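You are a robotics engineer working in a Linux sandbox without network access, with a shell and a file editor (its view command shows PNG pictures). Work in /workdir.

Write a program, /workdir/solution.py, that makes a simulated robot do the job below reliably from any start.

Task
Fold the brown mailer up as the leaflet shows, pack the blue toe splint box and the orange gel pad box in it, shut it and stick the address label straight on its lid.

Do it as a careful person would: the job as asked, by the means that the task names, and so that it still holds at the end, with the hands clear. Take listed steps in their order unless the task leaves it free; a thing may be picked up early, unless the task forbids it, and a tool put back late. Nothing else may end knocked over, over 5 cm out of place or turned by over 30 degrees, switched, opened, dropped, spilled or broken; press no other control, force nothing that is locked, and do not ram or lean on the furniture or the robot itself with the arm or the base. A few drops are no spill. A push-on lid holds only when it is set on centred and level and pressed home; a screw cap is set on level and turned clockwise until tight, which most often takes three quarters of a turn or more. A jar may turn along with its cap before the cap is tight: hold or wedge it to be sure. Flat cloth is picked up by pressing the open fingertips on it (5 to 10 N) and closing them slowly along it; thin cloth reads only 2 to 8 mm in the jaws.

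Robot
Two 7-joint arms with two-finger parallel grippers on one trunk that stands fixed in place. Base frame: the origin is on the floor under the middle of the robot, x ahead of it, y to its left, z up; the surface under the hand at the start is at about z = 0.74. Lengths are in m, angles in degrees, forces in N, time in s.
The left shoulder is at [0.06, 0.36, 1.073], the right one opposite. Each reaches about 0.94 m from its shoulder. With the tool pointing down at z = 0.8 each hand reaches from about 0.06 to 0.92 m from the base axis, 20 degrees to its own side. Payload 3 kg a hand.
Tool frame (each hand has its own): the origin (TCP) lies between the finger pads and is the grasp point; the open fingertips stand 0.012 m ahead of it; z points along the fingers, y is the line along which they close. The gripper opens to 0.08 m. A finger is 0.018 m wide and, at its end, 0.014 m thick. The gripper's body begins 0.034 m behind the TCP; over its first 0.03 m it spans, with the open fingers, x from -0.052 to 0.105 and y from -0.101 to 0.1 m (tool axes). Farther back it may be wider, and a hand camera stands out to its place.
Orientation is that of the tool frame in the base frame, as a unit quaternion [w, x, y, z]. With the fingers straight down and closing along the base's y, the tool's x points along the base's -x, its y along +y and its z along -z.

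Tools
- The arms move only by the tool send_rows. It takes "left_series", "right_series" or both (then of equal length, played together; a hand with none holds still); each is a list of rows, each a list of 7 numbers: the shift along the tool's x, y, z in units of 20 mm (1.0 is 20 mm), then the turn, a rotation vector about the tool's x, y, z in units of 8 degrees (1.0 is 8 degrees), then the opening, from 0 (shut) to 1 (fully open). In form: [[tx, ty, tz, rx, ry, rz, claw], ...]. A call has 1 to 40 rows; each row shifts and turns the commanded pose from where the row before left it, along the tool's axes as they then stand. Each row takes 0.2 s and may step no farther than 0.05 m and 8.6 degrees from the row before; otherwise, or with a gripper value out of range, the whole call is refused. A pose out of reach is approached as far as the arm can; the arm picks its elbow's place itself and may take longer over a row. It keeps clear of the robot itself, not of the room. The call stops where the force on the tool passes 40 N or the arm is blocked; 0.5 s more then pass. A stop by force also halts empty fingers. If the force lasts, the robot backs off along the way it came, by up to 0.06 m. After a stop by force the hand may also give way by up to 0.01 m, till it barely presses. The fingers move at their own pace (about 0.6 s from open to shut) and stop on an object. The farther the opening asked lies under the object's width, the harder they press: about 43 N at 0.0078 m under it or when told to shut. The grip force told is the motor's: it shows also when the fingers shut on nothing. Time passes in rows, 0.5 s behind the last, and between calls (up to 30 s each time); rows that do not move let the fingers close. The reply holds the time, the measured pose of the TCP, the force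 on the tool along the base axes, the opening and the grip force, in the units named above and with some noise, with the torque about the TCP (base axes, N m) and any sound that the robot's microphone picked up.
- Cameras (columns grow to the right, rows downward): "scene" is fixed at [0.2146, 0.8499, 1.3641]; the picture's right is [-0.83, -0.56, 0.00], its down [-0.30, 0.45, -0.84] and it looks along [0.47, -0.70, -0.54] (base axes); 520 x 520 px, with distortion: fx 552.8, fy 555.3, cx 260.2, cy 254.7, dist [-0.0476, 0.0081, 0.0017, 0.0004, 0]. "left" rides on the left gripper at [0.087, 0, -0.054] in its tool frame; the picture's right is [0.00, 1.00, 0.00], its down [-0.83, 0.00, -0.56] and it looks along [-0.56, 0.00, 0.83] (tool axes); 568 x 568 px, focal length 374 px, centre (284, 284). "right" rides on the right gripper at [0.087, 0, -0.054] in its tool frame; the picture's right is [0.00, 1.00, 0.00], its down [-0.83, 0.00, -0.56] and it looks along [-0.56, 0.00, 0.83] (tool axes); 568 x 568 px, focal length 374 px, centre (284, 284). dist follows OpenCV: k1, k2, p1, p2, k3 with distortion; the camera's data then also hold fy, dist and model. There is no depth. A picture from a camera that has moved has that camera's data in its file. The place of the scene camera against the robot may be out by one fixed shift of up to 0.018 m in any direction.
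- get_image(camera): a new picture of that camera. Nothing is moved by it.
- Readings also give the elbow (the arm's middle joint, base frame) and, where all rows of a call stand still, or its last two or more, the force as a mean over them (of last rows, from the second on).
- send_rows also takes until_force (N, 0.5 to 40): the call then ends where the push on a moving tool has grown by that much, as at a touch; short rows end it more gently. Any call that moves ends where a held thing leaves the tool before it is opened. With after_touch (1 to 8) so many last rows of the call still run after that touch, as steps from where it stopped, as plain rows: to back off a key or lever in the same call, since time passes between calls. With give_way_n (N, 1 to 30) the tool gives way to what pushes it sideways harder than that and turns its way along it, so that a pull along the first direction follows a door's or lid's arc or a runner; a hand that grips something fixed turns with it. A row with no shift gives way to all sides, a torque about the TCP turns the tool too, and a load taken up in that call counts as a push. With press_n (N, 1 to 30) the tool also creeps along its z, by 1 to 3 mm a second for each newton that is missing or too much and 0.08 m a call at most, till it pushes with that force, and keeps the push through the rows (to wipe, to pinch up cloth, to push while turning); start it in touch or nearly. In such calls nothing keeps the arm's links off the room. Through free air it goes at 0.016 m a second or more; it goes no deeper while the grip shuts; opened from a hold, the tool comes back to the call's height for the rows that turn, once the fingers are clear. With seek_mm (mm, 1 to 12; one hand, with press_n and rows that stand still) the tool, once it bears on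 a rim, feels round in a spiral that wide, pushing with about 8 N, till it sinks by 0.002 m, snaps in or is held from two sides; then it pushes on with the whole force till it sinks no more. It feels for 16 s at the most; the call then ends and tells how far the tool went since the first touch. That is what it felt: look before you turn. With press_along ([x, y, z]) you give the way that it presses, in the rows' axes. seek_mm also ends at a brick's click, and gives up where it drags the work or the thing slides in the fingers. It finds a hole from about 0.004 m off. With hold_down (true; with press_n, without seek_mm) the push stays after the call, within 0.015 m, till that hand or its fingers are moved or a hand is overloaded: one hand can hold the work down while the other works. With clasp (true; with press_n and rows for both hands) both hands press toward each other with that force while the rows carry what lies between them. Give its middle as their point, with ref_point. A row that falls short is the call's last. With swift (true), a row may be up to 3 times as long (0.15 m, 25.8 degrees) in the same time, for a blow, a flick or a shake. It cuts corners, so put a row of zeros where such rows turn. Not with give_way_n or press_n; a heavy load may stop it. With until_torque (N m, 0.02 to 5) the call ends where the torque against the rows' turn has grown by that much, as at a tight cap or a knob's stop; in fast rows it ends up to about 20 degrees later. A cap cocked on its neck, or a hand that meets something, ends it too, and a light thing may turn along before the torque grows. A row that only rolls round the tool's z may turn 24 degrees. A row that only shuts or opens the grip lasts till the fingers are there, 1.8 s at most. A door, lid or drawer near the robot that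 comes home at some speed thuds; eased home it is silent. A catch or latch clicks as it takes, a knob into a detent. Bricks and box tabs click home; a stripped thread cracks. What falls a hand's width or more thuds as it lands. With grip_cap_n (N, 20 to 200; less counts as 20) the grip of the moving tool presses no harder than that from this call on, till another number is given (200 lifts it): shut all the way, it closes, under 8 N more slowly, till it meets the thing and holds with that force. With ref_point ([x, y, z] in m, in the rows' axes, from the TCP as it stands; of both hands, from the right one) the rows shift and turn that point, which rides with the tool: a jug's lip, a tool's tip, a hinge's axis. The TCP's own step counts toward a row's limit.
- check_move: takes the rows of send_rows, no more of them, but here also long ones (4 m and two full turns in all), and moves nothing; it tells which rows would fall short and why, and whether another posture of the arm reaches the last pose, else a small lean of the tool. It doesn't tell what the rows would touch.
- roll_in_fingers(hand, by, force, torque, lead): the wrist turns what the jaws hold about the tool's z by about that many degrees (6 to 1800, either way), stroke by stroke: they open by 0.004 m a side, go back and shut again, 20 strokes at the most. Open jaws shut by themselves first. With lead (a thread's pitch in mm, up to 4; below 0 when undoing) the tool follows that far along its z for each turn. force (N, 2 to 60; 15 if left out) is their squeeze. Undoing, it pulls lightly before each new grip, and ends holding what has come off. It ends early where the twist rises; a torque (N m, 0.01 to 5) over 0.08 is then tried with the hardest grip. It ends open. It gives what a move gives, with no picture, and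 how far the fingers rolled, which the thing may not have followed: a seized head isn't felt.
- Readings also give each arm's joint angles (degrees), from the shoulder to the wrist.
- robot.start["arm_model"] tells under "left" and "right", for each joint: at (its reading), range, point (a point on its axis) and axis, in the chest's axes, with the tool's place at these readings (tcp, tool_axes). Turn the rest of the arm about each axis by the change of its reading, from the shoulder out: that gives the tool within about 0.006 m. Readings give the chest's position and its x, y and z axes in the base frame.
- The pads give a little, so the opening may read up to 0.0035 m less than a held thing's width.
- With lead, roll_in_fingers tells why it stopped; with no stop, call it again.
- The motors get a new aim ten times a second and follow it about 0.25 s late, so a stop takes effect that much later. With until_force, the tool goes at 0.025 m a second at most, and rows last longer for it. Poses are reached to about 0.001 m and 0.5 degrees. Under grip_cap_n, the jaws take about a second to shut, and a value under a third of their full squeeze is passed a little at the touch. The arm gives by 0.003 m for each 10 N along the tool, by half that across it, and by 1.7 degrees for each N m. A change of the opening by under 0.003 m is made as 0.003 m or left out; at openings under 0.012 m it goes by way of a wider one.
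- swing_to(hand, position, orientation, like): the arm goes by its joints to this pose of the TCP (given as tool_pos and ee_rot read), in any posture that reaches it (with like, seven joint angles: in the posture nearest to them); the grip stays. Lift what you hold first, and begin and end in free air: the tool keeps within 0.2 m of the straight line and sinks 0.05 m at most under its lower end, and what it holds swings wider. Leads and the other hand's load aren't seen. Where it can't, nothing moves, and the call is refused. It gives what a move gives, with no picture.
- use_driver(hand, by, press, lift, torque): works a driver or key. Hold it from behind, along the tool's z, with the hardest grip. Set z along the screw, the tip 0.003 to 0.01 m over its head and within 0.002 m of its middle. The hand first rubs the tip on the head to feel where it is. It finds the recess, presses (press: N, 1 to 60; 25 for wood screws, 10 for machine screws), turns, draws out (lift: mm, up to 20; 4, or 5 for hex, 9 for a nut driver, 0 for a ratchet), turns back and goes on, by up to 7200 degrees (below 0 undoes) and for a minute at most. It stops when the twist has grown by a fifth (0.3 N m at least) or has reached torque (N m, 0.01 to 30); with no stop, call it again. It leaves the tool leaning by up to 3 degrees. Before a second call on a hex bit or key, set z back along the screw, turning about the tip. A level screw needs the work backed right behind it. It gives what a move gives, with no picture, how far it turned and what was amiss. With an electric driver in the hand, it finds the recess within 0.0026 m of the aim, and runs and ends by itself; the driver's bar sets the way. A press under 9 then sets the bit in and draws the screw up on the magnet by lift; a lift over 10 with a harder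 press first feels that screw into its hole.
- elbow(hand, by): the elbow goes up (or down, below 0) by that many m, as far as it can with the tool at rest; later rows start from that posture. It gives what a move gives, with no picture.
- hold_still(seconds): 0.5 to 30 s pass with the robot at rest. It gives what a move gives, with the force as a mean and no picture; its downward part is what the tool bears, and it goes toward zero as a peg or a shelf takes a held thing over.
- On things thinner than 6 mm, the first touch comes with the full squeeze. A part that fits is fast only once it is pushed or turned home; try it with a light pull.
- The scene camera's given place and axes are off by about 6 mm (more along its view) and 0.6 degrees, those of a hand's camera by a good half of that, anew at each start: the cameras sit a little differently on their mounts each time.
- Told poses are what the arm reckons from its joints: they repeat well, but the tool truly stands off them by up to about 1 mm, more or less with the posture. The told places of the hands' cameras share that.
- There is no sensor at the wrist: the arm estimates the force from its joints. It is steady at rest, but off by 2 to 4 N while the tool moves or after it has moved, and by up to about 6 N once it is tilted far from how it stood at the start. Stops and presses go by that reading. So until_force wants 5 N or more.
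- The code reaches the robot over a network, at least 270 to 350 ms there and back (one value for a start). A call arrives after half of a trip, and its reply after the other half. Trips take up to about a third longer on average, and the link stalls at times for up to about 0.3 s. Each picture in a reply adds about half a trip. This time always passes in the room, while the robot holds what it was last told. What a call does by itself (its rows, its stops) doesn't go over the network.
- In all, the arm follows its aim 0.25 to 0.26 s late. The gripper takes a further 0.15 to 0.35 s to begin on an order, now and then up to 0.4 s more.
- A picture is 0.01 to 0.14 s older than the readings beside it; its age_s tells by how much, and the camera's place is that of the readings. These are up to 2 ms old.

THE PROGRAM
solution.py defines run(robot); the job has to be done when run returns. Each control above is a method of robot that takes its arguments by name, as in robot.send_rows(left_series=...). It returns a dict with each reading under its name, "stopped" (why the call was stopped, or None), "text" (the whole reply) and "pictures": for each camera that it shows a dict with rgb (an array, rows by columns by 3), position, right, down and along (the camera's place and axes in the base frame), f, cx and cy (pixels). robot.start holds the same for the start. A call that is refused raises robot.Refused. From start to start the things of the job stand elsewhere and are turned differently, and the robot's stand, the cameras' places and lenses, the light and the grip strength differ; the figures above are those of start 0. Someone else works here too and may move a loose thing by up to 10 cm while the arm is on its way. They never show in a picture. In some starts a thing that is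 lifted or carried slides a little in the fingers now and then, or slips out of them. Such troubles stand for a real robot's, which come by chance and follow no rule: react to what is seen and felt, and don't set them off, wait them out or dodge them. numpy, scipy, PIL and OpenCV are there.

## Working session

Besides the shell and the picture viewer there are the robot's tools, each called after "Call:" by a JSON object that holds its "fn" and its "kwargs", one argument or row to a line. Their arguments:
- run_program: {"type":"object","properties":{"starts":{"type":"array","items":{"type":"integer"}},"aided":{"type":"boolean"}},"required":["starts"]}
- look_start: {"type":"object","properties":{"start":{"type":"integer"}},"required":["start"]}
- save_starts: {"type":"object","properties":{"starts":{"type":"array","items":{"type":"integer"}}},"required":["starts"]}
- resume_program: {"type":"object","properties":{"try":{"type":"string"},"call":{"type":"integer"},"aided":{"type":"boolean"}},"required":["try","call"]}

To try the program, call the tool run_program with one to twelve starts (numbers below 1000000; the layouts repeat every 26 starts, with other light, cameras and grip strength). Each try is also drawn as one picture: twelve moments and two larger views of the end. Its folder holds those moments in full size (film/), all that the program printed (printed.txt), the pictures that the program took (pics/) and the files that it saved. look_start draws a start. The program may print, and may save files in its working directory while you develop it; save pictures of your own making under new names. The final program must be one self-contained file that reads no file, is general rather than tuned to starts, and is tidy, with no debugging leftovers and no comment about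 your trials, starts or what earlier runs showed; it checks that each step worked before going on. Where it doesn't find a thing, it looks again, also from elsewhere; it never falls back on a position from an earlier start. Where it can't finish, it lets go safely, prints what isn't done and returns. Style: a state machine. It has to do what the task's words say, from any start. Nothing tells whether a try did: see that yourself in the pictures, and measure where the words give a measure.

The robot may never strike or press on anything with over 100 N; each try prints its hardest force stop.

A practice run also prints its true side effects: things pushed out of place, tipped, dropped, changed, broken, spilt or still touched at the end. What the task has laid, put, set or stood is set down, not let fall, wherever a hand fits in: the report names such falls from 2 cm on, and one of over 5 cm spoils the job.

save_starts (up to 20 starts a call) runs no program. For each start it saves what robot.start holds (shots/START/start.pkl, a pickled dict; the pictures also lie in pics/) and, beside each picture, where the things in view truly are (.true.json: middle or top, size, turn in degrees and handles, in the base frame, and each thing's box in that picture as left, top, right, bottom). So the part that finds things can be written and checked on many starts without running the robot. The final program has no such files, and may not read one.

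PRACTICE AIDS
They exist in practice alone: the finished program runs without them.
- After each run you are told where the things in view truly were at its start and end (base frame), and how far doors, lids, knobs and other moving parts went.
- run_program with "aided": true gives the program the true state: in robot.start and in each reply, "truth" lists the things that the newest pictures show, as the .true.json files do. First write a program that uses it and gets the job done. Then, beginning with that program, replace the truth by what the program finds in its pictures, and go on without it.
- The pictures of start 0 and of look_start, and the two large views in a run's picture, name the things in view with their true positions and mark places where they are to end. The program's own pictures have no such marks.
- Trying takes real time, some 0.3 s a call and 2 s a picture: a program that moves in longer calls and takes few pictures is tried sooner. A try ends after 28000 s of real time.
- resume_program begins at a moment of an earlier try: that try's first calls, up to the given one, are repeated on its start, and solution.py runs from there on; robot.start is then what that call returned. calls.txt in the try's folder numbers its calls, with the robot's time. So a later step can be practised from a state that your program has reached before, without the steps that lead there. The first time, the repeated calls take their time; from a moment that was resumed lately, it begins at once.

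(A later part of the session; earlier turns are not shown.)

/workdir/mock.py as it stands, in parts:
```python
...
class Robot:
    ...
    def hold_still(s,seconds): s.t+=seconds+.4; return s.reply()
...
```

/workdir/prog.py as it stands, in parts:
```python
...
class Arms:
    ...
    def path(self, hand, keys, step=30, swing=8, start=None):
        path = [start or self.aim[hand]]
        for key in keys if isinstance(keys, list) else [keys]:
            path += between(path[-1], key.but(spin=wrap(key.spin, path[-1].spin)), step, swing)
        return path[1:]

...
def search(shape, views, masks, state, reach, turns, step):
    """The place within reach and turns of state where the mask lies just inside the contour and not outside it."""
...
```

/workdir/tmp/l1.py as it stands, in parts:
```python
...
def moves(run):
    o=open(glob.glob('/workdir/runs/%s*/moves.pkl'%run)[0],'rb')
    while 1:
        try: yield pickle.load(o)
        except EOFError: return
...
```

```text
truly, at the end (base frame, m): brown mailer middle [0.526, 0.098, 0.741], turned 0.0 degrees; address label middle [0.526, 0.1, 0.802], turned 2.0 degrees; brown mailer front wall middle [0.526, 0.041, 0.772], turned to 89.4 degrees (shut 90.0, open 0.0); brown mailer tuck flap middle [0.526, 0.044, 0.771], turned to 88.2 degrees (shut 90.0, open 0.0); brown mailer lid middle [0.526, 0.099, 0.8], turned to 91.4 degrees (shut 90.0, open 0.0); brown mailer left wall top middle [0.436, 0.097, 0.803], turned to 88.3 degrees (shut 90.0, open 0.0); brown mailer right wall top middle [0.616, 0.099, 0.803], turned to 86.1 degrees (shut 90.0, open 0.0); brown mailer left lid wing middle [0.443, 0.098, 0.778], turned to 89.0 degrees (shut 90.0, open 0.0); brown mailer right lid wing middle [0.608, 0.1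, 0.778], turned to 89.0 degrees (shut 90.0, open 0.0); brown mailer left inner wall middle [0.439, 0.097, 0.773], turned to 91.0 degrees (shut 90.0, open 0.0); brown mailer right inner wall middle [0.612, 0.099, 0.773], turned to 93.3 degrees (shut 90.0, open 0.0); brown mailer left outer wall middle [0.432, 0.097, 0.772], turned to 89.5 degrees (shut 90.0, open 0.0); brown mailer right outer wall middle [0.619, 0.099, 0.772], turned to 89.6 degrees (shut 90.0, open 0.0); brown mailer back wall middle [0.525, 0.154, 0.772], turned to 91.0 degrees (shut 90.0, open 0.0); label feeder middle [0.6, -0.297, 0.777], turned -86.0 degrees
truly, parts that move: brown mailer right wall top turns from 90 (shut) to 0 (open) degrees: 0 at the start, -0.1 to 89 on the way, 86.1 at the end; brown mailer right inner wall turns from 90 (shut) to 0 (open) degrees: 0 at the start, 0 to 120 on the way, 93.3 at the end; brown mailer right outer wall turns from 90 (shut) to 0 (open) degrees: -0 at the start, -0 to 90.4 on the way, 89.6 at the end; brown mailer right back ear turns from 90 (shut) to 0 (open) degrees: 0 at the start, -73.3 to 134.9 on the way, 89.5 at the end; brown mailer right front ear turns from 90 (shut) to 0 (open) degrees: -0 at the start, -0 to 148.7 on the way, 89.5 at the end; brown mailer left inner wall turns from 90 (shut) to 0 (open) degrees: 0 at the start, 0 to 107.1 on the way, 91 at the end; brown mailer left front ear turns from 90 (shut) to 0 (open) degrees: -0 at the start, -0 to 148.5 on the way, 89.5 at the end; brown mailer left wall top turns from 90 (shut) to 0 (open) degrees: 0 at the start, 0 to 99.2 on the way, 88.3 at the end
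The mailer is packed, shut and labelled.

start 32737: the program ran to its end; ended at 1127 s after 502 calls; force stops 0; side effects: none; picture: runs/110_start32737/film.png
truly, at the start (base frame, m): brown mailer middle [0.599, -0.007, 0.741], turned -60.0 degrees; blue toe splint box middle [0.705, 0.279, 0.749], turned 32.0 degrees; brown mailer inside top [0.603, -0.005, 0.743], turned -60.0 degrees; orange gel pad box middle [0.504, 0.389, 0.748], turned -125.0 degrees; address label middle [0.747, -0.354, 0.815], turned -60.0 degrees; brown mailer left inner wall middle [0.504, 0.159, 0.741], turned to 0.0 degrees (shut 90.0, open 0.0); brown mailer left wall top middle [0.521, 0.13, 0.741], turned to 0.0 degrees (shut 90.0, open 0.0); brown mailer left back ear middle [0.616, 0.135, 0.741], turned to 0.0 degrees (shut 90.0, open 0.0); brown mailer left outer wall middle [0.538, 0.101, 0.741], turned to -0.0 degrees (shut 90.0, open 0.0); brown mailer left lid wing middle [0.698, 0.17, 0.741], turned to 0.0 degrees (shut 90.0, open 0.0); brown mailer left front ear middle [0.468, 0.05, 0.741], turned to -0.0 degrees (shut 90.0, open 0.0); brown mailer right front ear middle [0.582, -0.149, 0.741], turned to -0.0 degrees (shut 90.0, open 0.0); brown mailer right outer wall middle [0.661, -0.114, 0.741], turned to -0.0 degrees (shut 90.0, open 0.0); brown mailer right wall top middle [0.678, -0.144, 0.741], turned to 0.0 degrees (shut 90.0, open 0.0); brown mailer right inner wall middle [0.694, -0.173, 0.741], turned to 0.0 degrees (shut 90.0, open 0.0); brown mailer back wall middle [0.675, 0.036, 0.741], turned to -0.0 degrees (shut 90.0, open 0.0)
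truly, at the end (base frame, m): brown mailer middle [0.572, 0.098, 0.741], turned 1.0 degrees; address label middle [0.572, 0.101, 0.802], turned 1.0 degrees; brown mailer front wall middle [0.573, 0.041, 0.772], turned to 89.3 degrees (shut 90.0, open 0.0); brown mailer tuck flap middle [0.573, 0.044, 0.771], turned to 88.3 degrees (shut 90.0, open 0.0); brown mailer lid middle [0.572, 0.099, 0.8], turned to 91.3 degrees (shut 90.0, open 0.0); brown mailer left wall top middle [0.482, 0.097, 0.803], turned to 89.6 degrees (shut 90.0, open 0.0); brown mailer right wall top middle [0.662, 0.1, 0.803], turned to 86.0 degrees (shut 90.0, open 0.0); brown mailer left lid wing middle [0.49, 0.097, 0.778], turned to 89.0 degrees (shut 90.0, open 0.0); brown mailer right lid wing middle [0.654, 0.1, 0.778], turned to 89.0 degrees (shut 90.0, open 0.0); brown mailer left inner wall middle [0.486, 0.097, 0.773], turned to 89.7 degrees (shut 90.0, open 0.0); brown mailer right inner wall middle [0.658, 0.1, 0.773], turned to 93.3 degrees (shut 90.0, open 0.0); brown mailer left outer wall middle [0.478, 0.096, 0.772], turned to 89.5 degrees (shut 90.0, open 0.0); brown mailer right outer wall middle [0.665, 0.1, 0.772], turned to 89.6 degrees (shut 90.0, open 0.0); brown mailer back wall middle [0.571, 0.154, 0.772], turned to 91.1 degrees (shut 90.0, open 0.0); label feeder middle [0.785, -0.333, 0.777], turned -60.0 degrees
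truly, parts that move: brown mailer left inner wall turns from 90 (shut) to 0 (open) degrees: 0 at the start, 0 to 104.9 on the way, 89.7 at the end; brown mailer left wall top turns from 90 (shut) to 0 (open) degrees: 0 at the start, 0 to 98.2 on the way, 89.6 at the end; brown mailer left back ear turns from 90 (shut) to 0 (open) degrees: 0 at the start, -71.3 to 136.6 on the way, 89.5 at the end; brown mailer left outer wall turns from 90 (shut) to 0 (open) degrees: -0 at the start, -0.4 to 90.4 on the way, 89.5 at the end; brown mailer left lid wing turns from 90 (shut) to 0 (open) degrees: 0 at the start, 0 to 149.4 on the way, 89 at the end; brown mailer left front ear turns from 90 (shut) to 0 (open) degrees: -0 at the start, -0 to 149.7 on the way, 89.5 at the end; brown mailer right front ear turns from 90 (shut) to 0 (open) degrees: -0 at the start, -0 to 148.6 on the way, 89.5 at the end; brown mailer right outer wall turns from 90 (shut) to 0 (open) degrees: -0 at the start, -0 to 90.4 on the way, 89.6 at the end
Could not pack the gel pad box: the orange box has moved.
The mailer is packed, shut and labelled.

start 33832: the program ran to its end; ended at 1056 s after 459 calls; force stops 0; side effects: none; picture: runs/110_start33832/film.png
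truly, at the start (base frame, m): brown mailer middle [0.719, 0.047, 0.741], turned 95.0 degrees; blue toe splint box middle [0.546, 0.271, 0.749], turned -33.0 degrees; brown mailer inside top [0.715, 0.047, 0.743], turned 95.0 degrees; orange gel pad box middle [0.773, 0.339, 0.748], turned 51.0 degrees; address label middle [0.73, -0.328, 0.815], turned -58.0 degrees; brown mailer left back ear middle [0.643, -0.075, 0.741], turned to 0.0 degrees (shut 90.0, open 0.0); brown mailer left lid wing middle [0.555, -0.072, 0.741], turned to 0.0 degrees (shut 90.0, open 0.0); brown mailer left inner wall middle [0.735, -0.143, 0.741], turned to 0.0 degrees (shut 90.0, open 0.0); brown mailer left wall top middle [0.732, -0.11, 0.741], turned to 0.0 degrees (shut 90.0, open 0.0); brown mailer left outer wall middle [0.729, -0.077, 0.741], turned to -0.0 degrees (shut 90.0, open 0.0); label feeder middle [0.766, -0.305, 0.777], turned -58.0 degrees; brown mailer right lid wing middle [0.538, 0.137, 0.741], turned to 0.0 degrees (shut 90.0, open 0.0); brown mailer lid middle [0.547, 0.032, 0.741], turned to -0.0 degrees (shut 90.0, open 0.0); brown mailer right back ear middle [0.624, 0.154, 0.741], turned to 0.0 degrees (shut 90.0, open 0.0); brown mailer back wall middle [0.632, 0.04, 0.741], turned to -0.0 degrees (shut 90.0, open 0.0); brown mailer right inner wall middle [0.703, 0.237, 0.741], turned to 0.0 degrees (shut 90.0, open 0.0)
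truly, at the end (base frame, m): address label middle [0.527, 0.097, 0.802], turned 1.0 degrees; brown mailer front wall middle [0.527, 0.04, 0.772], turned to 89.3 degrees (shut 90.0, open 0.0); brown mailer tuck flap middle [0.527, 0.043, 0.771], turned to 88.3 degrees (shut 90.0, open 0.0); brown mailer lid middle [0.527, 0.097, 0.8], turned to 91.3 degrees (shut 90.0, open 0.0); brown mailer left wall top middle [0.436, 0.096, 0.803], turned to 88.3 degrees (shut 90.0, open 0.0); brown mailer right wall top middle [0.617, 0.098, 0.803], turned to 86.2 degrees (shut 90.0, open 0.0); brown mailer left lid wing middle [0.444, 0.096, 0.778], turned to 89.0 degrees (shut 90.0, open 0.0); brown mailer right lid wing middle [0.609, 0.099, 0.778], turned to 89.0 degrees (shut 90.0, open 0.0); brown mailer left inner wall middle [0.44, 0.096, 0.773], turned to 91.0 degrees (shut 90.0, open 0.0); brown mailer right inner wall middle [0.613, 0.098, 0.773], turned to 93.1 degrees (shut 90.0, open 0.0); brown mailer left outer wall middle [0.433, 0.096, 0.772], turned to 89.5 degrees (shut 90.0, open 0.0); brown mailer right outer wall middle [0.62, 0.098, 0.772], turned to 89.6 degrees (shut 90.0, open 0.0); brown mailer back wall middle [0.526, 0.153, 0.772], turned to 91.1 degrees (shut 90.0, open 0.0); label feeder middle [0.766, -0.305, 0.777], turned -58.0 degrees
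truly, parts that move: brown mailer left back ear turns from 90 (shut) to 0 (open) degrees: 0 at the start, -65.5 to 137.9 on the way, 89.5 at the end; brown mailer left lid wing turns from 90 (shut) to 0 (open) degrees: 0 at the start, 0 to 149.2 on the way, 89 at the end; brown mailer left inner wall turns from 90 (shut) to 0 (open) degrees: 0 at the start, 0 to 106.9 on the way, 91 at the end; brown mailer left wall top turns from 90 (shut) to 0 (open) degrees: 0 at the start, 0 to 99.2 on the way, 88.3 at the end; brown mailer left outer wall turns from 90 (shut) to 0 (open) degrees: -0 at the start, -0.4 to 90.4 on the way, 89.5 at the end; brown mailer right lid wing turns from 90 (shut) to 0 (open) degrees: 0 at the start, 0 to 149.4 on the way, 89 at the end; brown mailer lid turns from 90 (shut) to 0 (open) degrees: -0 at the start, -111 to 91.4 on the way, 91.3 at the end; brown mailer right back ear turns from 90 (shut) to 0 (open) degrees: 0 at the start, -65.5 to 134.2 on the way, 89.5 at the end
The mailer is packed, shut and labelled.

start 35393: the program ran to its end; ended at 1008 s after 459 calls; force stops 0; side effects: none; picture: runs/110_start35393/film.png
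truly, at the start (base frame, m): brown mailer middle [0.639, 0.002, 0.741], turned -8.0 degrees; blue toe splint box middle [0.618, 0.372, 0.749], turned 10.0 degrees; brown mailer inside top [0.639, 0.006, 0.743], turned -8.0 degrees; orange gel pad box middle [0.492, 0.326, 0.748], turned 107.0 degrees; address label middle [0.516, -0.269, 0.815], turned -118.0 degrees; label feeder middle [0.554, -0.289, 0.777], turned -118.0 degrees; brown mailer front wall middle [0.627, -0.084, 0.741], turned to 0.0 degrees (shut 90.0, open 0.0); brown mailer right front ear middle [0.74, -0.099, 0.741], turned to -0.0 degrees (shut 90.0, open 0.0); brown mailer left front ear middle [0.513, -0.066, 0.741], turned to -0.0 degrees (shut 90.0, open 0.0); brown mailer right outer wall middle [0.762, -0.015, 0.741], turned to -0.0 degrees (shut 90.0, open 0.0); brown mailer left lid wing middle [0.56, 0.188, 0.741], turned to 0.0 degrees (shut 90.0, open 0.0); brown mailer right wall top middle [0.795, -0.02, 0.741], turned to 0.0 degrees (shut 90.0, open 0.0); brown mailer tuck flap middle [0.675, 0.254, 0.741], turned to -0.0 degrees (shut 90.0, open 0.0); brown mailer left outer wall middle [0.516, 0.02, 0.741], turned to -0.0 degrees (shut 90.0, open 0.0); brown mailer right inner wall middle [0.828, -0.025, 0.741], turned to 0.0 degrees (shut 90.0, open 0.0); brown mailer left wall top middle [0.483, 0.025, 0.741], turned to 0.0 degrees (shut 90.0, open 0.0)
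truly, at the end (base frame, m): address label middle [0.525, 0.111, 0.802], turned 1.0 degrees; brown mailer front wall middle [0.525, 0.052, 0.772], turned to 89.4 degrees (shut 90.0, open 0.0); brown mailer tuck flap middle [0.525, 0.055, 0.771], turned to 88.1 degrees (shut 90.0, open 0.0); brown mailer lid middle [0.525, 0.11, 0.8], turned to 91.4 degrees (shut 90.0, open 0.0); brown mailer left wall top middle [0.434, 0.109, 0.803], turned to 88.3 degrees (shut 90.0, open 0.0); brown mailer right wall top middle [0.615, 0.11, 0.803], turned to 86.1 degrees (shut 90.0, open 0.0); brown mailer left lid wing middle [0.442, 0.109, 0.778], turned to 89.0 degrees (shut 90.0, open 0.0); brown mailer right lid wing middle [0.607, 0.111, 0.778], turned to 89.0 degrees (shut 90.0, open 0.0); brown mailer left inner wall middle [0.438, 0.109, 0.773], turned to 91.0 degrees (shut 90.0, open 0.0); brown mailer right inner wall middle [0.611, 0.11, 0.773], turned to 93.2 degrees (shut 90.0, open 0.0); brown mailer left outer wall middle [0.431, 0.109, 0.772], turned to 89.5 degrees (shut 90.0, open 0.0); brown mailer right outer wall middle [0.618, 0.11, 0.772], turned to 89.6 degrees (shut 90.0, open 0.0); brown mailer back wall middle [0.524, 0.165, 0.772], turned to 91.0 degrees (shut 90.0, open 0.0); label feeder middle [0.554, -0.289, 0.777], turned -118.0 degrees
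truly, parts that move: brown mailer front wall turns from 90 (shut) to 0 (open) degrees: 0 at the start, 0 to 131.4 on the way, 89.4 at the end; brown mailer right front ear turns from 90 (shut) to 0 (open) degrees: -0 at the start, -0 to 147.4 on the way, 89.5 at the end; brown mailer left front ear turns from 90 (shut) to 0 (open) degrees: -0 at the start, -0 to 149.5 on the way, 89.5 at the end; brown mailer right outer wall turns from 90 (shut) to 0 (open) degrees: -0 at the start, -0 to 90.5 on the way, 89.6 at the end; brown mailer left lid wing turns from 90 (shut) to 0 (open) degrees: 0 at the start, 0 to 148.6 on the way, 89 at the end; brown mailer right wall top turns from 90 (shut) to 0 (open) degrees: 0 at the start, -0.1 to 89.1 on the way, 86.1 at the end; brown mailer tuck flap turns from 90 (shut) to 0 (open) degrees: -0 at the start, -0 to 161.3 on the way, 88.1 at the end; brown mailer left outer wall turns from 90 (shut) to 0 (open) degrees: -0 at the start, -0.4 to 90.4 on the way, 89.5 at the end
The mailer is packed, shut and labelled.

start 36644: the program ran to its end; ended at 1041 s after 461 calls; force stops 0; side effects: none; picture: runs/110_start36644/film.png
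truly, at the start (base frame, m): brown mailer middle [0.539, 0.107, 0.741], turned -85.0 degrees; blue toe splint box middle [0.55, 0.437, 0.749], turned 19.0 degrees; brown mailer inside top [0.543, 0.107, 0.743], turned -85.0 degrees; orange gel pad box middle [0.754, 0.361, 0.748], turned -117.0 degrees; address label middle [0.662, -0.206, 0.815], turned -68.0 degrees; brown mailer right front ear middle [0.464, -0.015, 0.741], turned to -0.0 degrees (shut 90.0, open 0.0); brown mailer right wall top middle [0.553, -0.05, 0.741], turned to 0.0 degrees (shut 90.0, open 0.0); brown mailer right outer wall middle [0.55, -0.017, 0.741], turned to -0.0 degrees (shut 90.0, open 0.0); brown mailer right inner wall middle [0.556, -0.083, 0.741], turned to 0.0 degrees (shut 90.0, open 0.0); brown mailer front wall middle [0.452, 0.099, 0.741], turned to -0.0 degrees (shut 90.0, open 0.0); brown mailer left inner wall middle [0.521, 0.297, 0.741], turned to 0.0 degrees (shut 90.0, open 0.0); brown mailer right back ear middle [0.634, 0.0, 0.741], turned to 0.0 degrees (shut 90.0, open 0.0); brown mailer left wall top middle [0.524, 0.264, 0.741], turned to 0.0 degrees (shut 90.0, open 0.0); brown mailer left outer wall middle [0.527, 0.23, 0.741], turned to -0.0 degrees (shut 90.0, open 0.0); brown mailer left front ear middle [0.443, 0.214, 0.741], turned to -0.0 degrees (shut 90.0, open 0.0); brown mailer left back ear middle [0.614, 0.229, 0.741], turned to 0.0 degrees (shut 90.0, open 0.0)
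truly, at the end (base frame, m): address label middle [0.574, 0.138, 0.802], turned 0.0 degrees; brown mailer front wall middle [0.574, 0.08, 0.772], turned to 89.3 degrees (shut 90.0, open 0.0); brown mailer tuck flap middle [0.574, 0.083, 0.771], turned to 88.3 degrees (shut 90.0, open 0.0); brown mailer lid middle [0.575, 0.137, 0.8], turned to 91.3 degrees (shut 90.0, open 0.0); brown mailer right wall top middle [0.665, 0.136, 0.803], turned to 86.1 degrees (shut 90.0, open 0.0); brown mailer left wall top middle [0.485, 0.137, 0.803], turned to 89.4 degrees (shut 90.0, open 0.0); brown mailer right lid wing middle [0.657, 0.137, 0.778], turned to 89.0 degrees (shut 90.0, open 0.0); brown mailer left lid wing middle [0.492, 0.138, 0.778], turned to 89.0 degrees (shut 90.0, open 0.0); brown mailer right inner wall middle [0.661, 0.136, 0.773], turned to 93.2 degrees (shut 90.0, open 0.0); brown mailer left inner wall middle [0.488, 0.137, 0.773], turned to 90.0 degrees (shut 90.0, open 0.0); brown mailer right outer wall middle [0.668, 0.136, 0.772], turned to 89.6 degrees (shut 90.0, open 0.0); brown mailer left outer wall middle [0.481, 0.137, 0.772], turned to 89.5 degrees (shut 90.0, open 0.0); label feeder middle [0.702, -0.19, 0.777], turned -68.0 degrees; brown mailer back wall middle [0.575, 0.193, 0.772], turned to 91.1 degrees (shut 90.0, open 0.0)
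truly, parts that move: brown mailer right front ear turns from 90 (shut) to 0 (open) degrees: -0 at the start, -0 to 148.9 on the way, 89.5 at the end; brown mailer right wall top turns from 90 (shut) to 0 (open) degrees: 0 at the start, -0.1 to 88.8 on the way, 86.1 at the end; brown mailer right outer wall turns from 90 (shut) to 0 (open) degrees: -0 at the start, -0 to 90.5 on the way, 89.6 at the end; brown mailer right inner wall turns from 90 (shut) to 0 (open) degrees: 0 at the start, 0 to 117.6 on the way, 93.2 at the end; brown mailer front wall turns from 90 (shut) to 0 (open) degrees: -0 at the start, -0 to 131.1 on the way, 89.3 at the end; brown mailer left inner wall turns from 90 (shut) to 0 (open) degrees: 0 at the start, 0 to 104.3 on the way, 90 at the end; brown mailer right back ear turns from 90 (shut) to 0 (open) degrees: 0 at the start, -71.9 to 139.3 on the way, 89.5 at the end; brown mailer left wall top turns from 90 (shut) to 0 (open) degrees: 0 at the start, 0 to 98.9 on the way, 89.4 at the end
The mailer is packed, shut and labelled.

start 37791: the program ran to its end; ended at 974 s after 432 calls; force stops 0; side effects: none; picture: runs/110_start37791/film.png
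truly, at the start (base frame, m): brown mailer middle [0.634, -0.123, 0.741], turned 43.0 degrees; blue toe splint box middle [0.528, 0.401, 0.749], turned 87.0 degrees; brown mailer inside top [0.631, -0.12, 0.743], turned 43.0 degrees; orange gel pad box middle [0.533, 0.207, 0.748], turned -133.0 degrees; address label middle [0.625, -0.446, 0.815], turned -66.0 degrees; brown mailer right lid wing middle [0.593, 0.075, 0.741], turned to 0.0 degrees (shut 90.0, open 0.0); brown mailer left inner wall middle [0.493, -0.253, 0.741], turned to 0.0 degrees (shut 90.0, open 0.0); brown mailer left wall top middle [0.517, -0.23, 0.741], turned to 0.0 degrees (shut 90.0, open 0.0); brown mailer left outer wall middle [0.542, -0.207, 0.741], turned to -0.0 degrees (shut 90.0, open 0.0); brown mailer right back ear middle [0.66, 0.017, 0.741], turned to 0.0 degrees (shut 90.0, open 0.0); brown mailer left back ear middle [0.491, -0.138, 0.741], turned to 0.0 degrees (shut 90.0, open 0.0); brown mailer left front ear middle [0.607, -0.264, 0.741], turned to -0.0 degrees (shut 90.0, open 0.0); brown mailer right inner wall middle [0.774, 0.006, 0.741], turned to 0.0 degrees (shut 90.0, open 0.0); brown mailer right wall top middle [0.75, -0.017, 0.741], turned to 0.0 degrees (shut 90.0, open 0.0); brown mailer left lid wing middle [0.44, -0.067, 0.741], turned to 0.0 degrees (shut 90.0, open 0.0); brown mailer right outer wall middle [0.725, -0.039, 0.741], turned to -0.0 degrees (shut 90.0, open 0.0)
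truly, at the end (base frame, m): address label middle [0.584, -0.383, 0.909], turned -74.0 degrees; label feeder middle [0.664, -0.429, 0.777], turned -66.0 degrees; brown mailer back wall middle [0.525, 0.151, 0.772], turned to 91.1 degrees (shut 90.0, open 0.0); brown mailer lid middle [0.526, 0.095, 0.8], turned to 91.3 degrees (shut 90.0, open 0.0); brown mailer right wall top middle [0.616, 0.095, 0.803], turned to 86.3 degrees (shut 90.0, open 0.0); brown mailer left wall top middle [0.436, 0.094, 0.803], turned to 88.7 degrees (shut 90.0, open 0.0); brown mailer left lid wing middle [0.443, 0.095, 0.778], turned to 89.0 degrees (shut 90.0, open 0.0); brown mailer right inner wall middle [0.612, 0.095, 0.773], turned to 93.0 degrees (shut 90.0, open 0.0); brown mailer left inner wall middle [0.439, 0.094, 0.773], turned to 90.6 degrees (shut 90.0, open 0.0); brown mailer right outer wall middle [0.619, 0.095, 0.772], turned to 89.6 degrees (shut 90.0, open 0.0); brown mailer left outer wall middle [0.432, 0.094, 0.772], turned to 89.5 degrees (shut 90.0, open 0.0); brown mailer front wall middle [0.526, 0.038, 0.772], turned to 89.3 degrees (shut 90.0, open 0.0)
truly, parts that move: brown mailer right lid wing turns from 90 (shut) to 0 (open) degrees: 0 at the start, 0 to 149 on the way, 89 at the end; brown mailer left inner wall turns from 90 (shut) to 0 (open) degrees: 0 at the start, 0 to 106.8 on the way, 90.6 at the end; brown mailer left wall top turns from 90 (shut) to 0 (open) degrees: 0 at the start, 0 to 98.4 on the way, 88.7 at the end; brown mailer left outer wall turns from 90 (shut) to 0 (open) degrees: -0 at the start, -0.3 to 90.4 on the way, 89.5 at the end; brown mailer right back ear turns from 90 (shut) to 0 (open) degrees: 0 at the start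, -71.9 to 136 on the way, 89.5 at the end; brown mailer left back ear turns from 90 (shut) to 0 (open) degrees: 0 at the start, -71.9 to 139.5 on the way, 89.5 at the end; brown mailer left front ear turns from 90 (shut) to 0 (open) degrees: -0 at the start, -0 to 147.9 on the way, 89.5 at the end; brown mailer right inner wall turns from 90 (shut) to 0 (open) degrees: 0 at the start, 0 to 119.5 on the way, 93 at the end
Could not lay the label on the lid: the label is not in the fingers.
Could not lay the label on the lid: there is no label on the feeder.
Could not lay the label on the lid: there is no label on the feeder.
Could not lay the label on the lid: there is no label on the feeder.
Not done: lay the label on the lid; press the label down.

start 38988: the program ran to its end; ended at 1085 s after 489 calls; force stops 0; side effects: none; picture: runs/110_start38988/film.png
truly, at the start (base frame, m): brown mailer middle [0.569, 0.002, 0.741], turned 39.0 degrees; blue toe splint box middle [0.513, 0.421, 0.749], turned 146.0 degrees; brown mailer inside top [0.567, 0.005, 0.743], turned 39.0 degrees; orange gel pad box middle [0.679, 0.488, 0.748], turned -154.0 degrees; address label middle [0.5, -0.233, 0.815], turned -85.0 degrees; label feeder middle [0.543, -0.229, 0.777], turned -85.0 degrees; brown mailer left front ear middle [0.534, -0.137, 0.741], turned to -0.0 degrees (shut 90.0, open 0.0); brown mailer front wall middle [0.624, -0.066, 0.741], turned to 0.0 degrees (shut 90.0, open 0.0); brown mailer left outer wall middle [0.473, -0.076, 0.741], turned to -0.0 degrees (shut 90.0, open 0.0); brown mailer left wall top middle [0.446, -0.097, 0.741], turned to 0.0 degrees (shut 90.0, open 0.0); brown mailer left inner wall middle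 [0.421, -0.118, 0.741], turned to 0.0 degrees (shut 90.0, open 0.0); brown mailer left back ear middle [0.426, -0.004, 0.741], turned to 0.0 degrees (shut 90.0, open 0.0); brown mailer right front ear middle [0.713, 0.007, 0.741], turned to -0.0 degrees (shut 90.0, open 0.0); brown mailer right lid wing middle [0.542, 0.202, 0.741], turned to 0.0 degrees (shut 90.0, open 0.0); brown mailer back wall middle [0.515, 0.07, 0.741], turned to -0.0 degrees (shut 90.0, open 0.0); brown mailer right outer wall middle [0.666, 0.08, 0.741], turned to -0.0 degrees (shut 90.0, open 0.0)
truly, at the end (base frame, m): brown mailer middle [0.523, 0.128, 0.741], turned 1.0 degrees; address label middle [0.522, 0.13, 0.802], turned 1.0 degrees; brown mailer front wall middle [0.524, 0.071, 0.772], turned to 89.3 degrees (shut 90.0, open 0.0); brown mailer tuck flap middle [0.523, 0.074, 0.771], turned to 88.3 degrees (shut 90.0, open 0.0); brown mailer lid middle [0.523, 0.128, 0.8], turned to 91.3 degrees (shut 90.0, open 0.0); brown mailer left wall top middle [0.432, 0.126, 0.803], turned to 89.6 degrees (shut 90.0, open 0.0); brown mailer right wall top middle [0.613, 0.129, 0.803], turned to 86.3 degrees (shut 90.0, open 0.0); brown mailer left lid wing middle [0.44, 0.127, 0.778], turned to 89.0 degrees (shut 90.0, open 0.0); label feeder middle [0.543, -0.229, 0.777], turned -85.0 degrees; brown mailer right lid wing middle [0.605, 0.13, 0.778], turned to 89.0 degrees (shut 90.0, open 0.0); brown mailer left inner wall middle [0.436, 0.126, 0.773], turned to 89.7 degrees (shut 90.0, open 0.0); brown mailer right inner wall middle [0.609, 0.129, 0.773], turned to 93.0 degrees (shut 90.0, open 0.0); brown mailer left outer wall middle [0.429, 0.126, 0.772], turned to 89.5 degrees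 (shut 90.0, open 0.0); brown mailer right outer wall middle [0.616, 0.129, 0.772], turned to 89.6 degrees (shut 90.0, open 0.0); brown mailer back wall middle [0.522, 0.184, 0.772], turned to 91.1 degrees (shut 90.0, open 0.0)
truly, parts that move: brown mailer left front ear turns from 90 (shut) to 0 (open) degrees: -0 at the start, -0 to 150.2 on the way, 89.5 at the end; brown mailer front wall turns from 90 (shut) to 0 (open) degrees: 0 at the start, 0 to 133.5 on the way, 89.3 at the end; brown mailer left outer wall turns from 90 (shut) to 0 (open) degrees: -0 at the start, -0.4 to 90.4 on the way, 89.5 at the end; brown mailer left wall top turns from 90 (shut) to 0 (open) degrees: 0 at the start, 0 to 98.2 on the way, 89.6 at the end; brown mailer left inner wall turns from 90 (shut) to 0 (open) degrees: 0 at the start, 0 to 103.9 on the way, 89.7 at the end; brown mailer left back ear turns from 90 (shut) to 0 (open) degrees: 0 at the start, -71.4 to 134.8 on the way, 89.5 at the end; brown mailer right front ear turns from 90 (shut) to 0 (open) degrees: -0 at the start, -0 to 151.1 on the way, 89.5 at the end; brown mailer right lid wing turns from 90 (shut) to 0 (open) degrees: 0 at the start, 0 to 148.2 on the way, 89 at the end
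Could not pack the toe splint box: the blue box slipped out of the fingers.
The mailer is packed, shut and labelled.
```

```bash
cd /workdir; cmp prog.py solution.py && echo same; tail -45 runs/110_start37791/calls.txt | tr '\n' ';'; ls runs/110_start37791/pics | tail -30 | tr '\n' ' '; cat tmp/ends.py; sed -n 420,520p src/2_vision.py
```

```text
same
388 897.3 s get_image;389 901.8 s send_rows;390 902.1 s get_image;391 908.4 s swing_to;392 910.6 s send_rows;393 912.8 s send_rows;394 916.6 s send_rows;395 918.1 s send_rows;396 919.5 s send_rows;397 921.7 s send_rows;398 924.3 s send_rows;399 925.4 s swing_to;400 928.9 s swing_to;401 929.2 s get_image;402 929.6 s get_image;403 930.4 s get_image;404 930.9 s get_image;405 935.3 s send_rows;406 935.6 s get_image;407 937.8 s send_rows;408 938.1 s get_image;409 941.9 s send_rows;410 942.3 s get_image;411 945.5 s swing_to;412 945.9 s get_image;413 946.4 s get_image;414 947.1 s get_image;415 947.6 s get_image;416 951.3 s send_rows;417 951.6 s get_image;418 953.7 s send_rows;419 954.0 s get_image;420 957.1 s send_rows;421 957.4 s get_image;422 960.6 s swing_to;423 961.0 s get_image;424 961.5 s get_image;425 962.2 s get_image;426 962.8 s get_image;427 966.5 s send_rows;428 966.9 s get_image;429 969.7 s send_rows;430 970.0 s get_image;431 973.0 s send_rows;432 973.4 s get_image;462_right.json 462_right.png 464_left.json 464_left.png 465_right.json 465_right.png 466_left.json 466_left.png 467_right.json 467_right.png 469_right.json 469_right.png 471_right.json 471_right.png 473_right.json 473_right.png 475_left.json 475_left.png 477_right.json 477_right.png 478_left.json 478_left.png 479_right.json 479_right.png 481_right.json 481_right.png 483_right.json 483_right.png 485_right.json 485_right.png import sys,glob,json,numpy as np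,cv2
from PIL import Image
tiles=[]
for d in sorted(glob.glob('runs/%s_start*'%sys.argv[1]),key=lambda d:int(d.split('start')[1])):
    L=sorted(glob.glob(d+'/pics/*_left.json'))
    ins=[f for f in L if abs(json.load(open(f))['position'][2]-1.006)<0.008 and abs(json.load(open(f))['right'][0])>0.9]
    a=np.array(Image.open(ins[-1][:-4]+'png').convert('RGB'))[60:380,124:444]
    b=np.array(Image.open(L[-1][:-4]+'png').convert('RGB'))[130:450,124:444]
    t=np.hstack([cv2.resize(i,(210,210),interpolation=cv2.INTER_AREA) for i in (a,b)]).copy()
    cv2.putText(t,d.split('start')[1],(4,20),0,.7,(255,0,0),2); tiles.append(t)
tiles+=[tiles[0]*0]*(-len(tiles)%3)
Image.fromarray(np.vstack([np.hstack(tiles[i:i+3]) for i in range(0,len(tiles),3)])).save('tmp/a.png')
    masks = [closed(np.clip((view.light - 0.5) / 0.45, 0, 1), 5) for view in views]
    state, share = fit(slab(*LABEL_SIZE, LABEL_HEIGHT, LABEL_HEIGHT + 0.2), views, masks,
                       state_of(Frame(frame.at(0, -LABEL_OUT), frame.yaw)), {'x': 5, 'y': 5, 'yaw': 3}, (10, 5, 3))
    return state if share > 0.35 else None


def label_over_lid(views, expected, height, droop=0, skew=0):
    """The label, by its edges against the mailer. It is at height where it is pinched and droops from there,
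    in the direction of the fingers, which are askew to it by skew."""
    panel = None, (0, -LABEL_GRIP), ray(90 + skew), oblong(-30, 30, -40, 40)
    shape = Shape({'droop': panel}, height, height + 0.2, 4)
    masks = [closed((1 - view.brown) * np.clip((view.light - 0.6) / 0.3, 0, 1), 7) for view in views]
    spread = {'x': 6, 'y': 6, 'yaw': 10, 'droop': 15 if droop else 0.1}
    state, share = fit(shape, views, masks, {**state_of(expected), 'droop': droop}, spread, (28, 14, 6, 3))
    return state if share > 0.3 else None
```

View /workdir/runs/110_start37791/film.png

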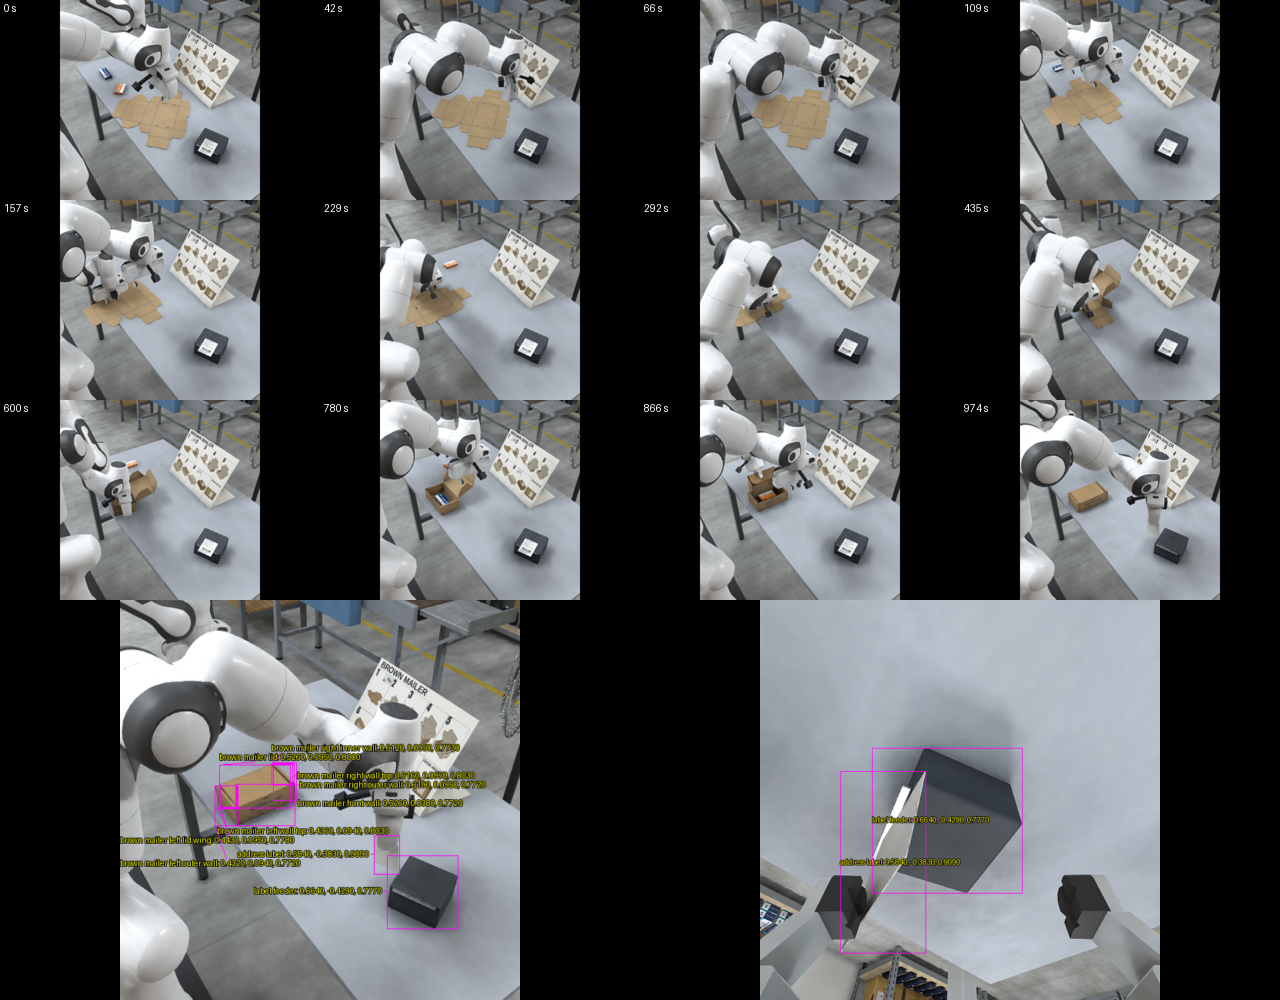

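```bash
cd /workdir && cat > tmp/labstat.py <<'E'
import pickle,glob,numpy as np,os
def load(f):
    with open(f,'rb') as o:
        while True:
            try: yield pickle.load(o)
            except EOFError: return
for f in sorted(glob.glob('/workdir/runs/*/moves.pkl')):
    log=open(os.path.dirname(f)+'/log.txt').read()
    import re
    m=re.search(r'== LABEL t([\d.]+)',log)
    if not m: continue
    t=float(m.group(1))
    print(os.path.basename(os.path.dirname(f)),' '.join('%.1f'%(r['right_opening']*1000) for n,kw,r in load(f) if r['time']>t and r['right_opening']<0.002))
E
python3 tmp/labstat.py; cat > solution.py <<'E'
import sys; sys.path.insert(0,'/workdir/tmp')
import numpy as np
def run(robot):
    r=robot.start; print(r['right_opening'],r['right_grasp_force'],r['right_tool_pos'],r['right_ee_rot'])
    for i in range(4):
        r=robot.hold_still(seconds=0.5); print(r['right_opening'],r['right_grasp_force'])
    for c in ('right','left','scene'): robot.get_image(camera=c)
E
```

```text
076_start9 0.2 0.2 0.2 0.2 0.2 0.2 0.2
081_start0 0.4 0.4 0.4 0.4 0.4 0.4 0.4 0.4
082_start2 0.4 0.4 0.4 0.4 0.4 0.4 0.4 0.4 0.4
082_start3 0.5 0.5 0.5 0.5 0.5 0.5 0.5 0.5 0.5
083_start0 0.4 0.4 0.4 0.4 0.4 0.4 0.4 0.4 0.4
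083_start1 0.4 0.4 0.4 0.4 0.4 0.4 0.4 0.4
083_start10 0.5 0.5 0.5 0.5 0.5 0.5 0.5 0.5
083_start11 0.4 0.4 0.4 0.4 0.4 0.4 0.4 0.4
083_start12 0.3 0.3 0.3 0.3 0.3 0.4 0.4 0.4 0.4
083_start2 0.4 0.4 0.4 0.4 0.4 0.4 0.4 0.4 0.4
083_start4 0.4 0.4 0.4 0.4 0.4 0.4 0.4 0.4 0.4
083_start5 0.3 0.3 0.3 0.3 0.3 0.3 0.3 0.3 0.3
083_start6 0.3 0.3 0.3 0.3 0.3 0.3 0.3 0.3
083_start7 0.4 0.4 0.4 0.4 0.4 0.4 0.4 0.4
083_start8 0.4 0.4 0.4 0.4 0.4 0.4 0.4 0.4
083_start9 0.4 0.4 0.4 0.4 0.4 0.4 0.4 0.4 0.4
085_start26 0.4 0.4 0.4 0.4 0.4 0.4 0.4 0.4
085_start28 0.5 0.5 0.5 0.5 0.5 0.5 0.5 0.5
085_start30 0.3 0.3 0.3 0.3 0.3 0.3 0.3 0.3
085_start31 0.3 0.3 0.3 0.3 0.3 0.3 0.3 0.3
085_start32 0.3 0.3 0.3 0.3 0.3 0.3 0.3 0.3
085_start34 0.4 0.4 0.4 0.4 0.4 0.4 0.4 0.4
085_start36 0.4 0.4 0.4 0.4 0.4 0.4 0.4 0.4 0.4
085_start37 0.5 0.5 0.5 0.5 0.5 0.5 0.5 0.5
085_start38 0.3 0.3 0.3 0.3 0.3 0.3 0.3 0.3Traceback (most recent call last):
  File "/workdir/tmp/labstat.py", line 8, in <module>
    log=open(os.path.dirname(f)+'/log.txt').read()
        ~~~~^^^^^^^^^^^^^^^^^^^^^^^^^^^^^^^
FileNotFoundError: [Errno 2] No such file or directory: '/workdir/runs/107_start9/log.txt'
```

Call:
{"fn": "resume_program", "kwargs": {
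  "try": "110_start37791",
  "call": 395,
  "aided": true
}}

```text
start 37791: the program ran to its end; ended at 925 s after 7 calls; force stops 0; side effects: parcel label is still touched; picture: runs/111_start37791/film.png
truly, at the start (base frame, m): brown mailer middle [0.634, -0.123, 0.741], turned 43.0 degrees; blue toe splint box middle [0.528, 0.401, 0.749], turned 87.0 degrees; brown mailer inside top [0.631, -0.12, 0.743], turned 43.0 degrees; orange gel pad box middle [0.533, 0.207, 0.748], turned -133.0 degrees; address label middle [0.625, -0.446, 0.815], turned -66.0 degrees; brown mailer right lid wing middle [0.593, 0.075, 0.741], turned to 0.0 degrees (shut 90.0, open 0.0); brown mailer left inner wall middle [0.493, -0.253, 0.741], turned to 0.0 degrees (shut 90.0, open 0.0); brown mailer left wall top middle [0.517, -0.23, 0.741], turned to 0.0 degrees (shut 90.0, open 0.0); brown mailer left outer wall middle [0.542, -0.207, 0.741], turned to -0.0 degrees (shut 90.0, open 0.0); brown mailer right back ear middle [0.66, 0.017, 0.741], turned to 0.0 degrees (shut 90.0, open 0.0); brown mailer left back ear middle [0.491, -0.138, 0.741], turned to 0.0 degrees (shut 90.0, open 0.0); brown mailer left front ear middle [0.607, -0.264, 0.741], turned to -0.0 degrees (shut 90.0, open 0.0); brown mailer right inner wall middle [0.774, 0.006, 0.741], turned to 0.0 degrees (shut 90.0, open 0.0); brown mailer right wall top middle [0.75, -0.017, 0.741], turned to 0.0 degrees (shut 90.0, open 0.0); brown mailer left lid wing middle [0.44, -0.067, 0.741], turned to 0.0 degrees (shut 90.0, open 0.0); brown mailer right outer wall middle [0.725, -0.039, 0.741], turned to -0.0 degrees (shut 90.0, open 0.0)
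truly, at the end (base frame, m): brown mailer middle [0.526, 0.095, 0.741], turned 0.0 degrees; address label middle [0.583, -0.464, 0.913], turned -66.0 degrees; label feeder middle [0.664, -0.429, 0.777], turned -66.0 degrees; brown mailer back wall middle [0.525, 0.151, 0.772], turned to 91.1 degrees (shut 90.0, open 0.0); brown mailer lid middle [0.526, 0.095, 0.8], turned to 91.3 degrees (shut 90.0, open 0.0); brown mailer right wall top middle [0.616, 0.095, 0.803], turned to 86.3 degrees (shut 90.0, open 0.0); brown mailer left wall top middle [0.436, 0.094, 0.803], turned to 88.7 degrees (shut 90.0, open 0.0); brown mailer left lid wing middle [0.443, 0.095, 0.778], turned to 89.0 degrees (shut 90.0, open 0.0); brown mailer right inner wall middle [0.612, 0.095, 0.773], turned to 93.0 degrees (shut 90.0, open 0.0); brown mailer right outer wall middle [0.619, 0.095, 0.772], turned to 89.6 degrees (shut 90.0, open 0.0); brown mailer left inner wall middle [0.439, 0.094, 0.773], turned to 90.6 degrees (shut 90.0, open 0.0); brown mailer left outer wall middle [0.432, 0.094, 0.772], turned to 89.5 degrees (shut 90.0, open 0.0); brown mailer front wall middle [0.526, 0.038, 0.772], turned to 89.3 degrees (shut 90.0, open 0.0)
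truly, parts that move: brown mailer right lid wing turns from 90 (shut) to 0 (open) degrees: 0 at the start, 0 to 149 on the way, 89 at the end; brown mailer left inner wall turns from 90 (shut) to 0 (open) degrees: 0 at the start, 0 to 106.8 on the way, 90.6 at the end; brown mailer left wall top turns from 90 (shut) to 0 (open) degrees: 0 at the start, 0 to 98.4 on the way, 88.7 at the end; brown mailer left outer wall turns from 90 (shut) to 0 (open) degrees: -0 at the start, -0.3 to 90.4 on the way, 89.5 at the end; brown mailer right back ear turns from 90 (shut) to 0 (open) degrees: 0 at the start, -71.9 to 136 on the way, 89.5 at the end; brown mailer left back ear turns from 90 (shut) to 0 (open) degrees: 0 at the start, -71.9 to 139.5 on the way, 89.5 at the end; brown mailer left front ear turns from 90 (shut) to 0 (open) degrees: -0 at the start, -0 to 147.9 on the way, 89.5 at the end; brown mailer right inner wall turns from 90 (shut) to 0 (open) degrees: 0 at the start, 0 to 119.5 on the way, 93 at the end
0.0001 39.3 [0.5515, -0.4778, 0.936] [0.276, 0.474, 0.725, 0.417]
0.0001 38.9
0.0001 39.3
0.0001 39.8
0.0001 39.1
```

```bash
cd /workdir && cp tmp/prog_110.py solution.py; python3 tmp/ends.py 110
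```

```text
(no output)
```

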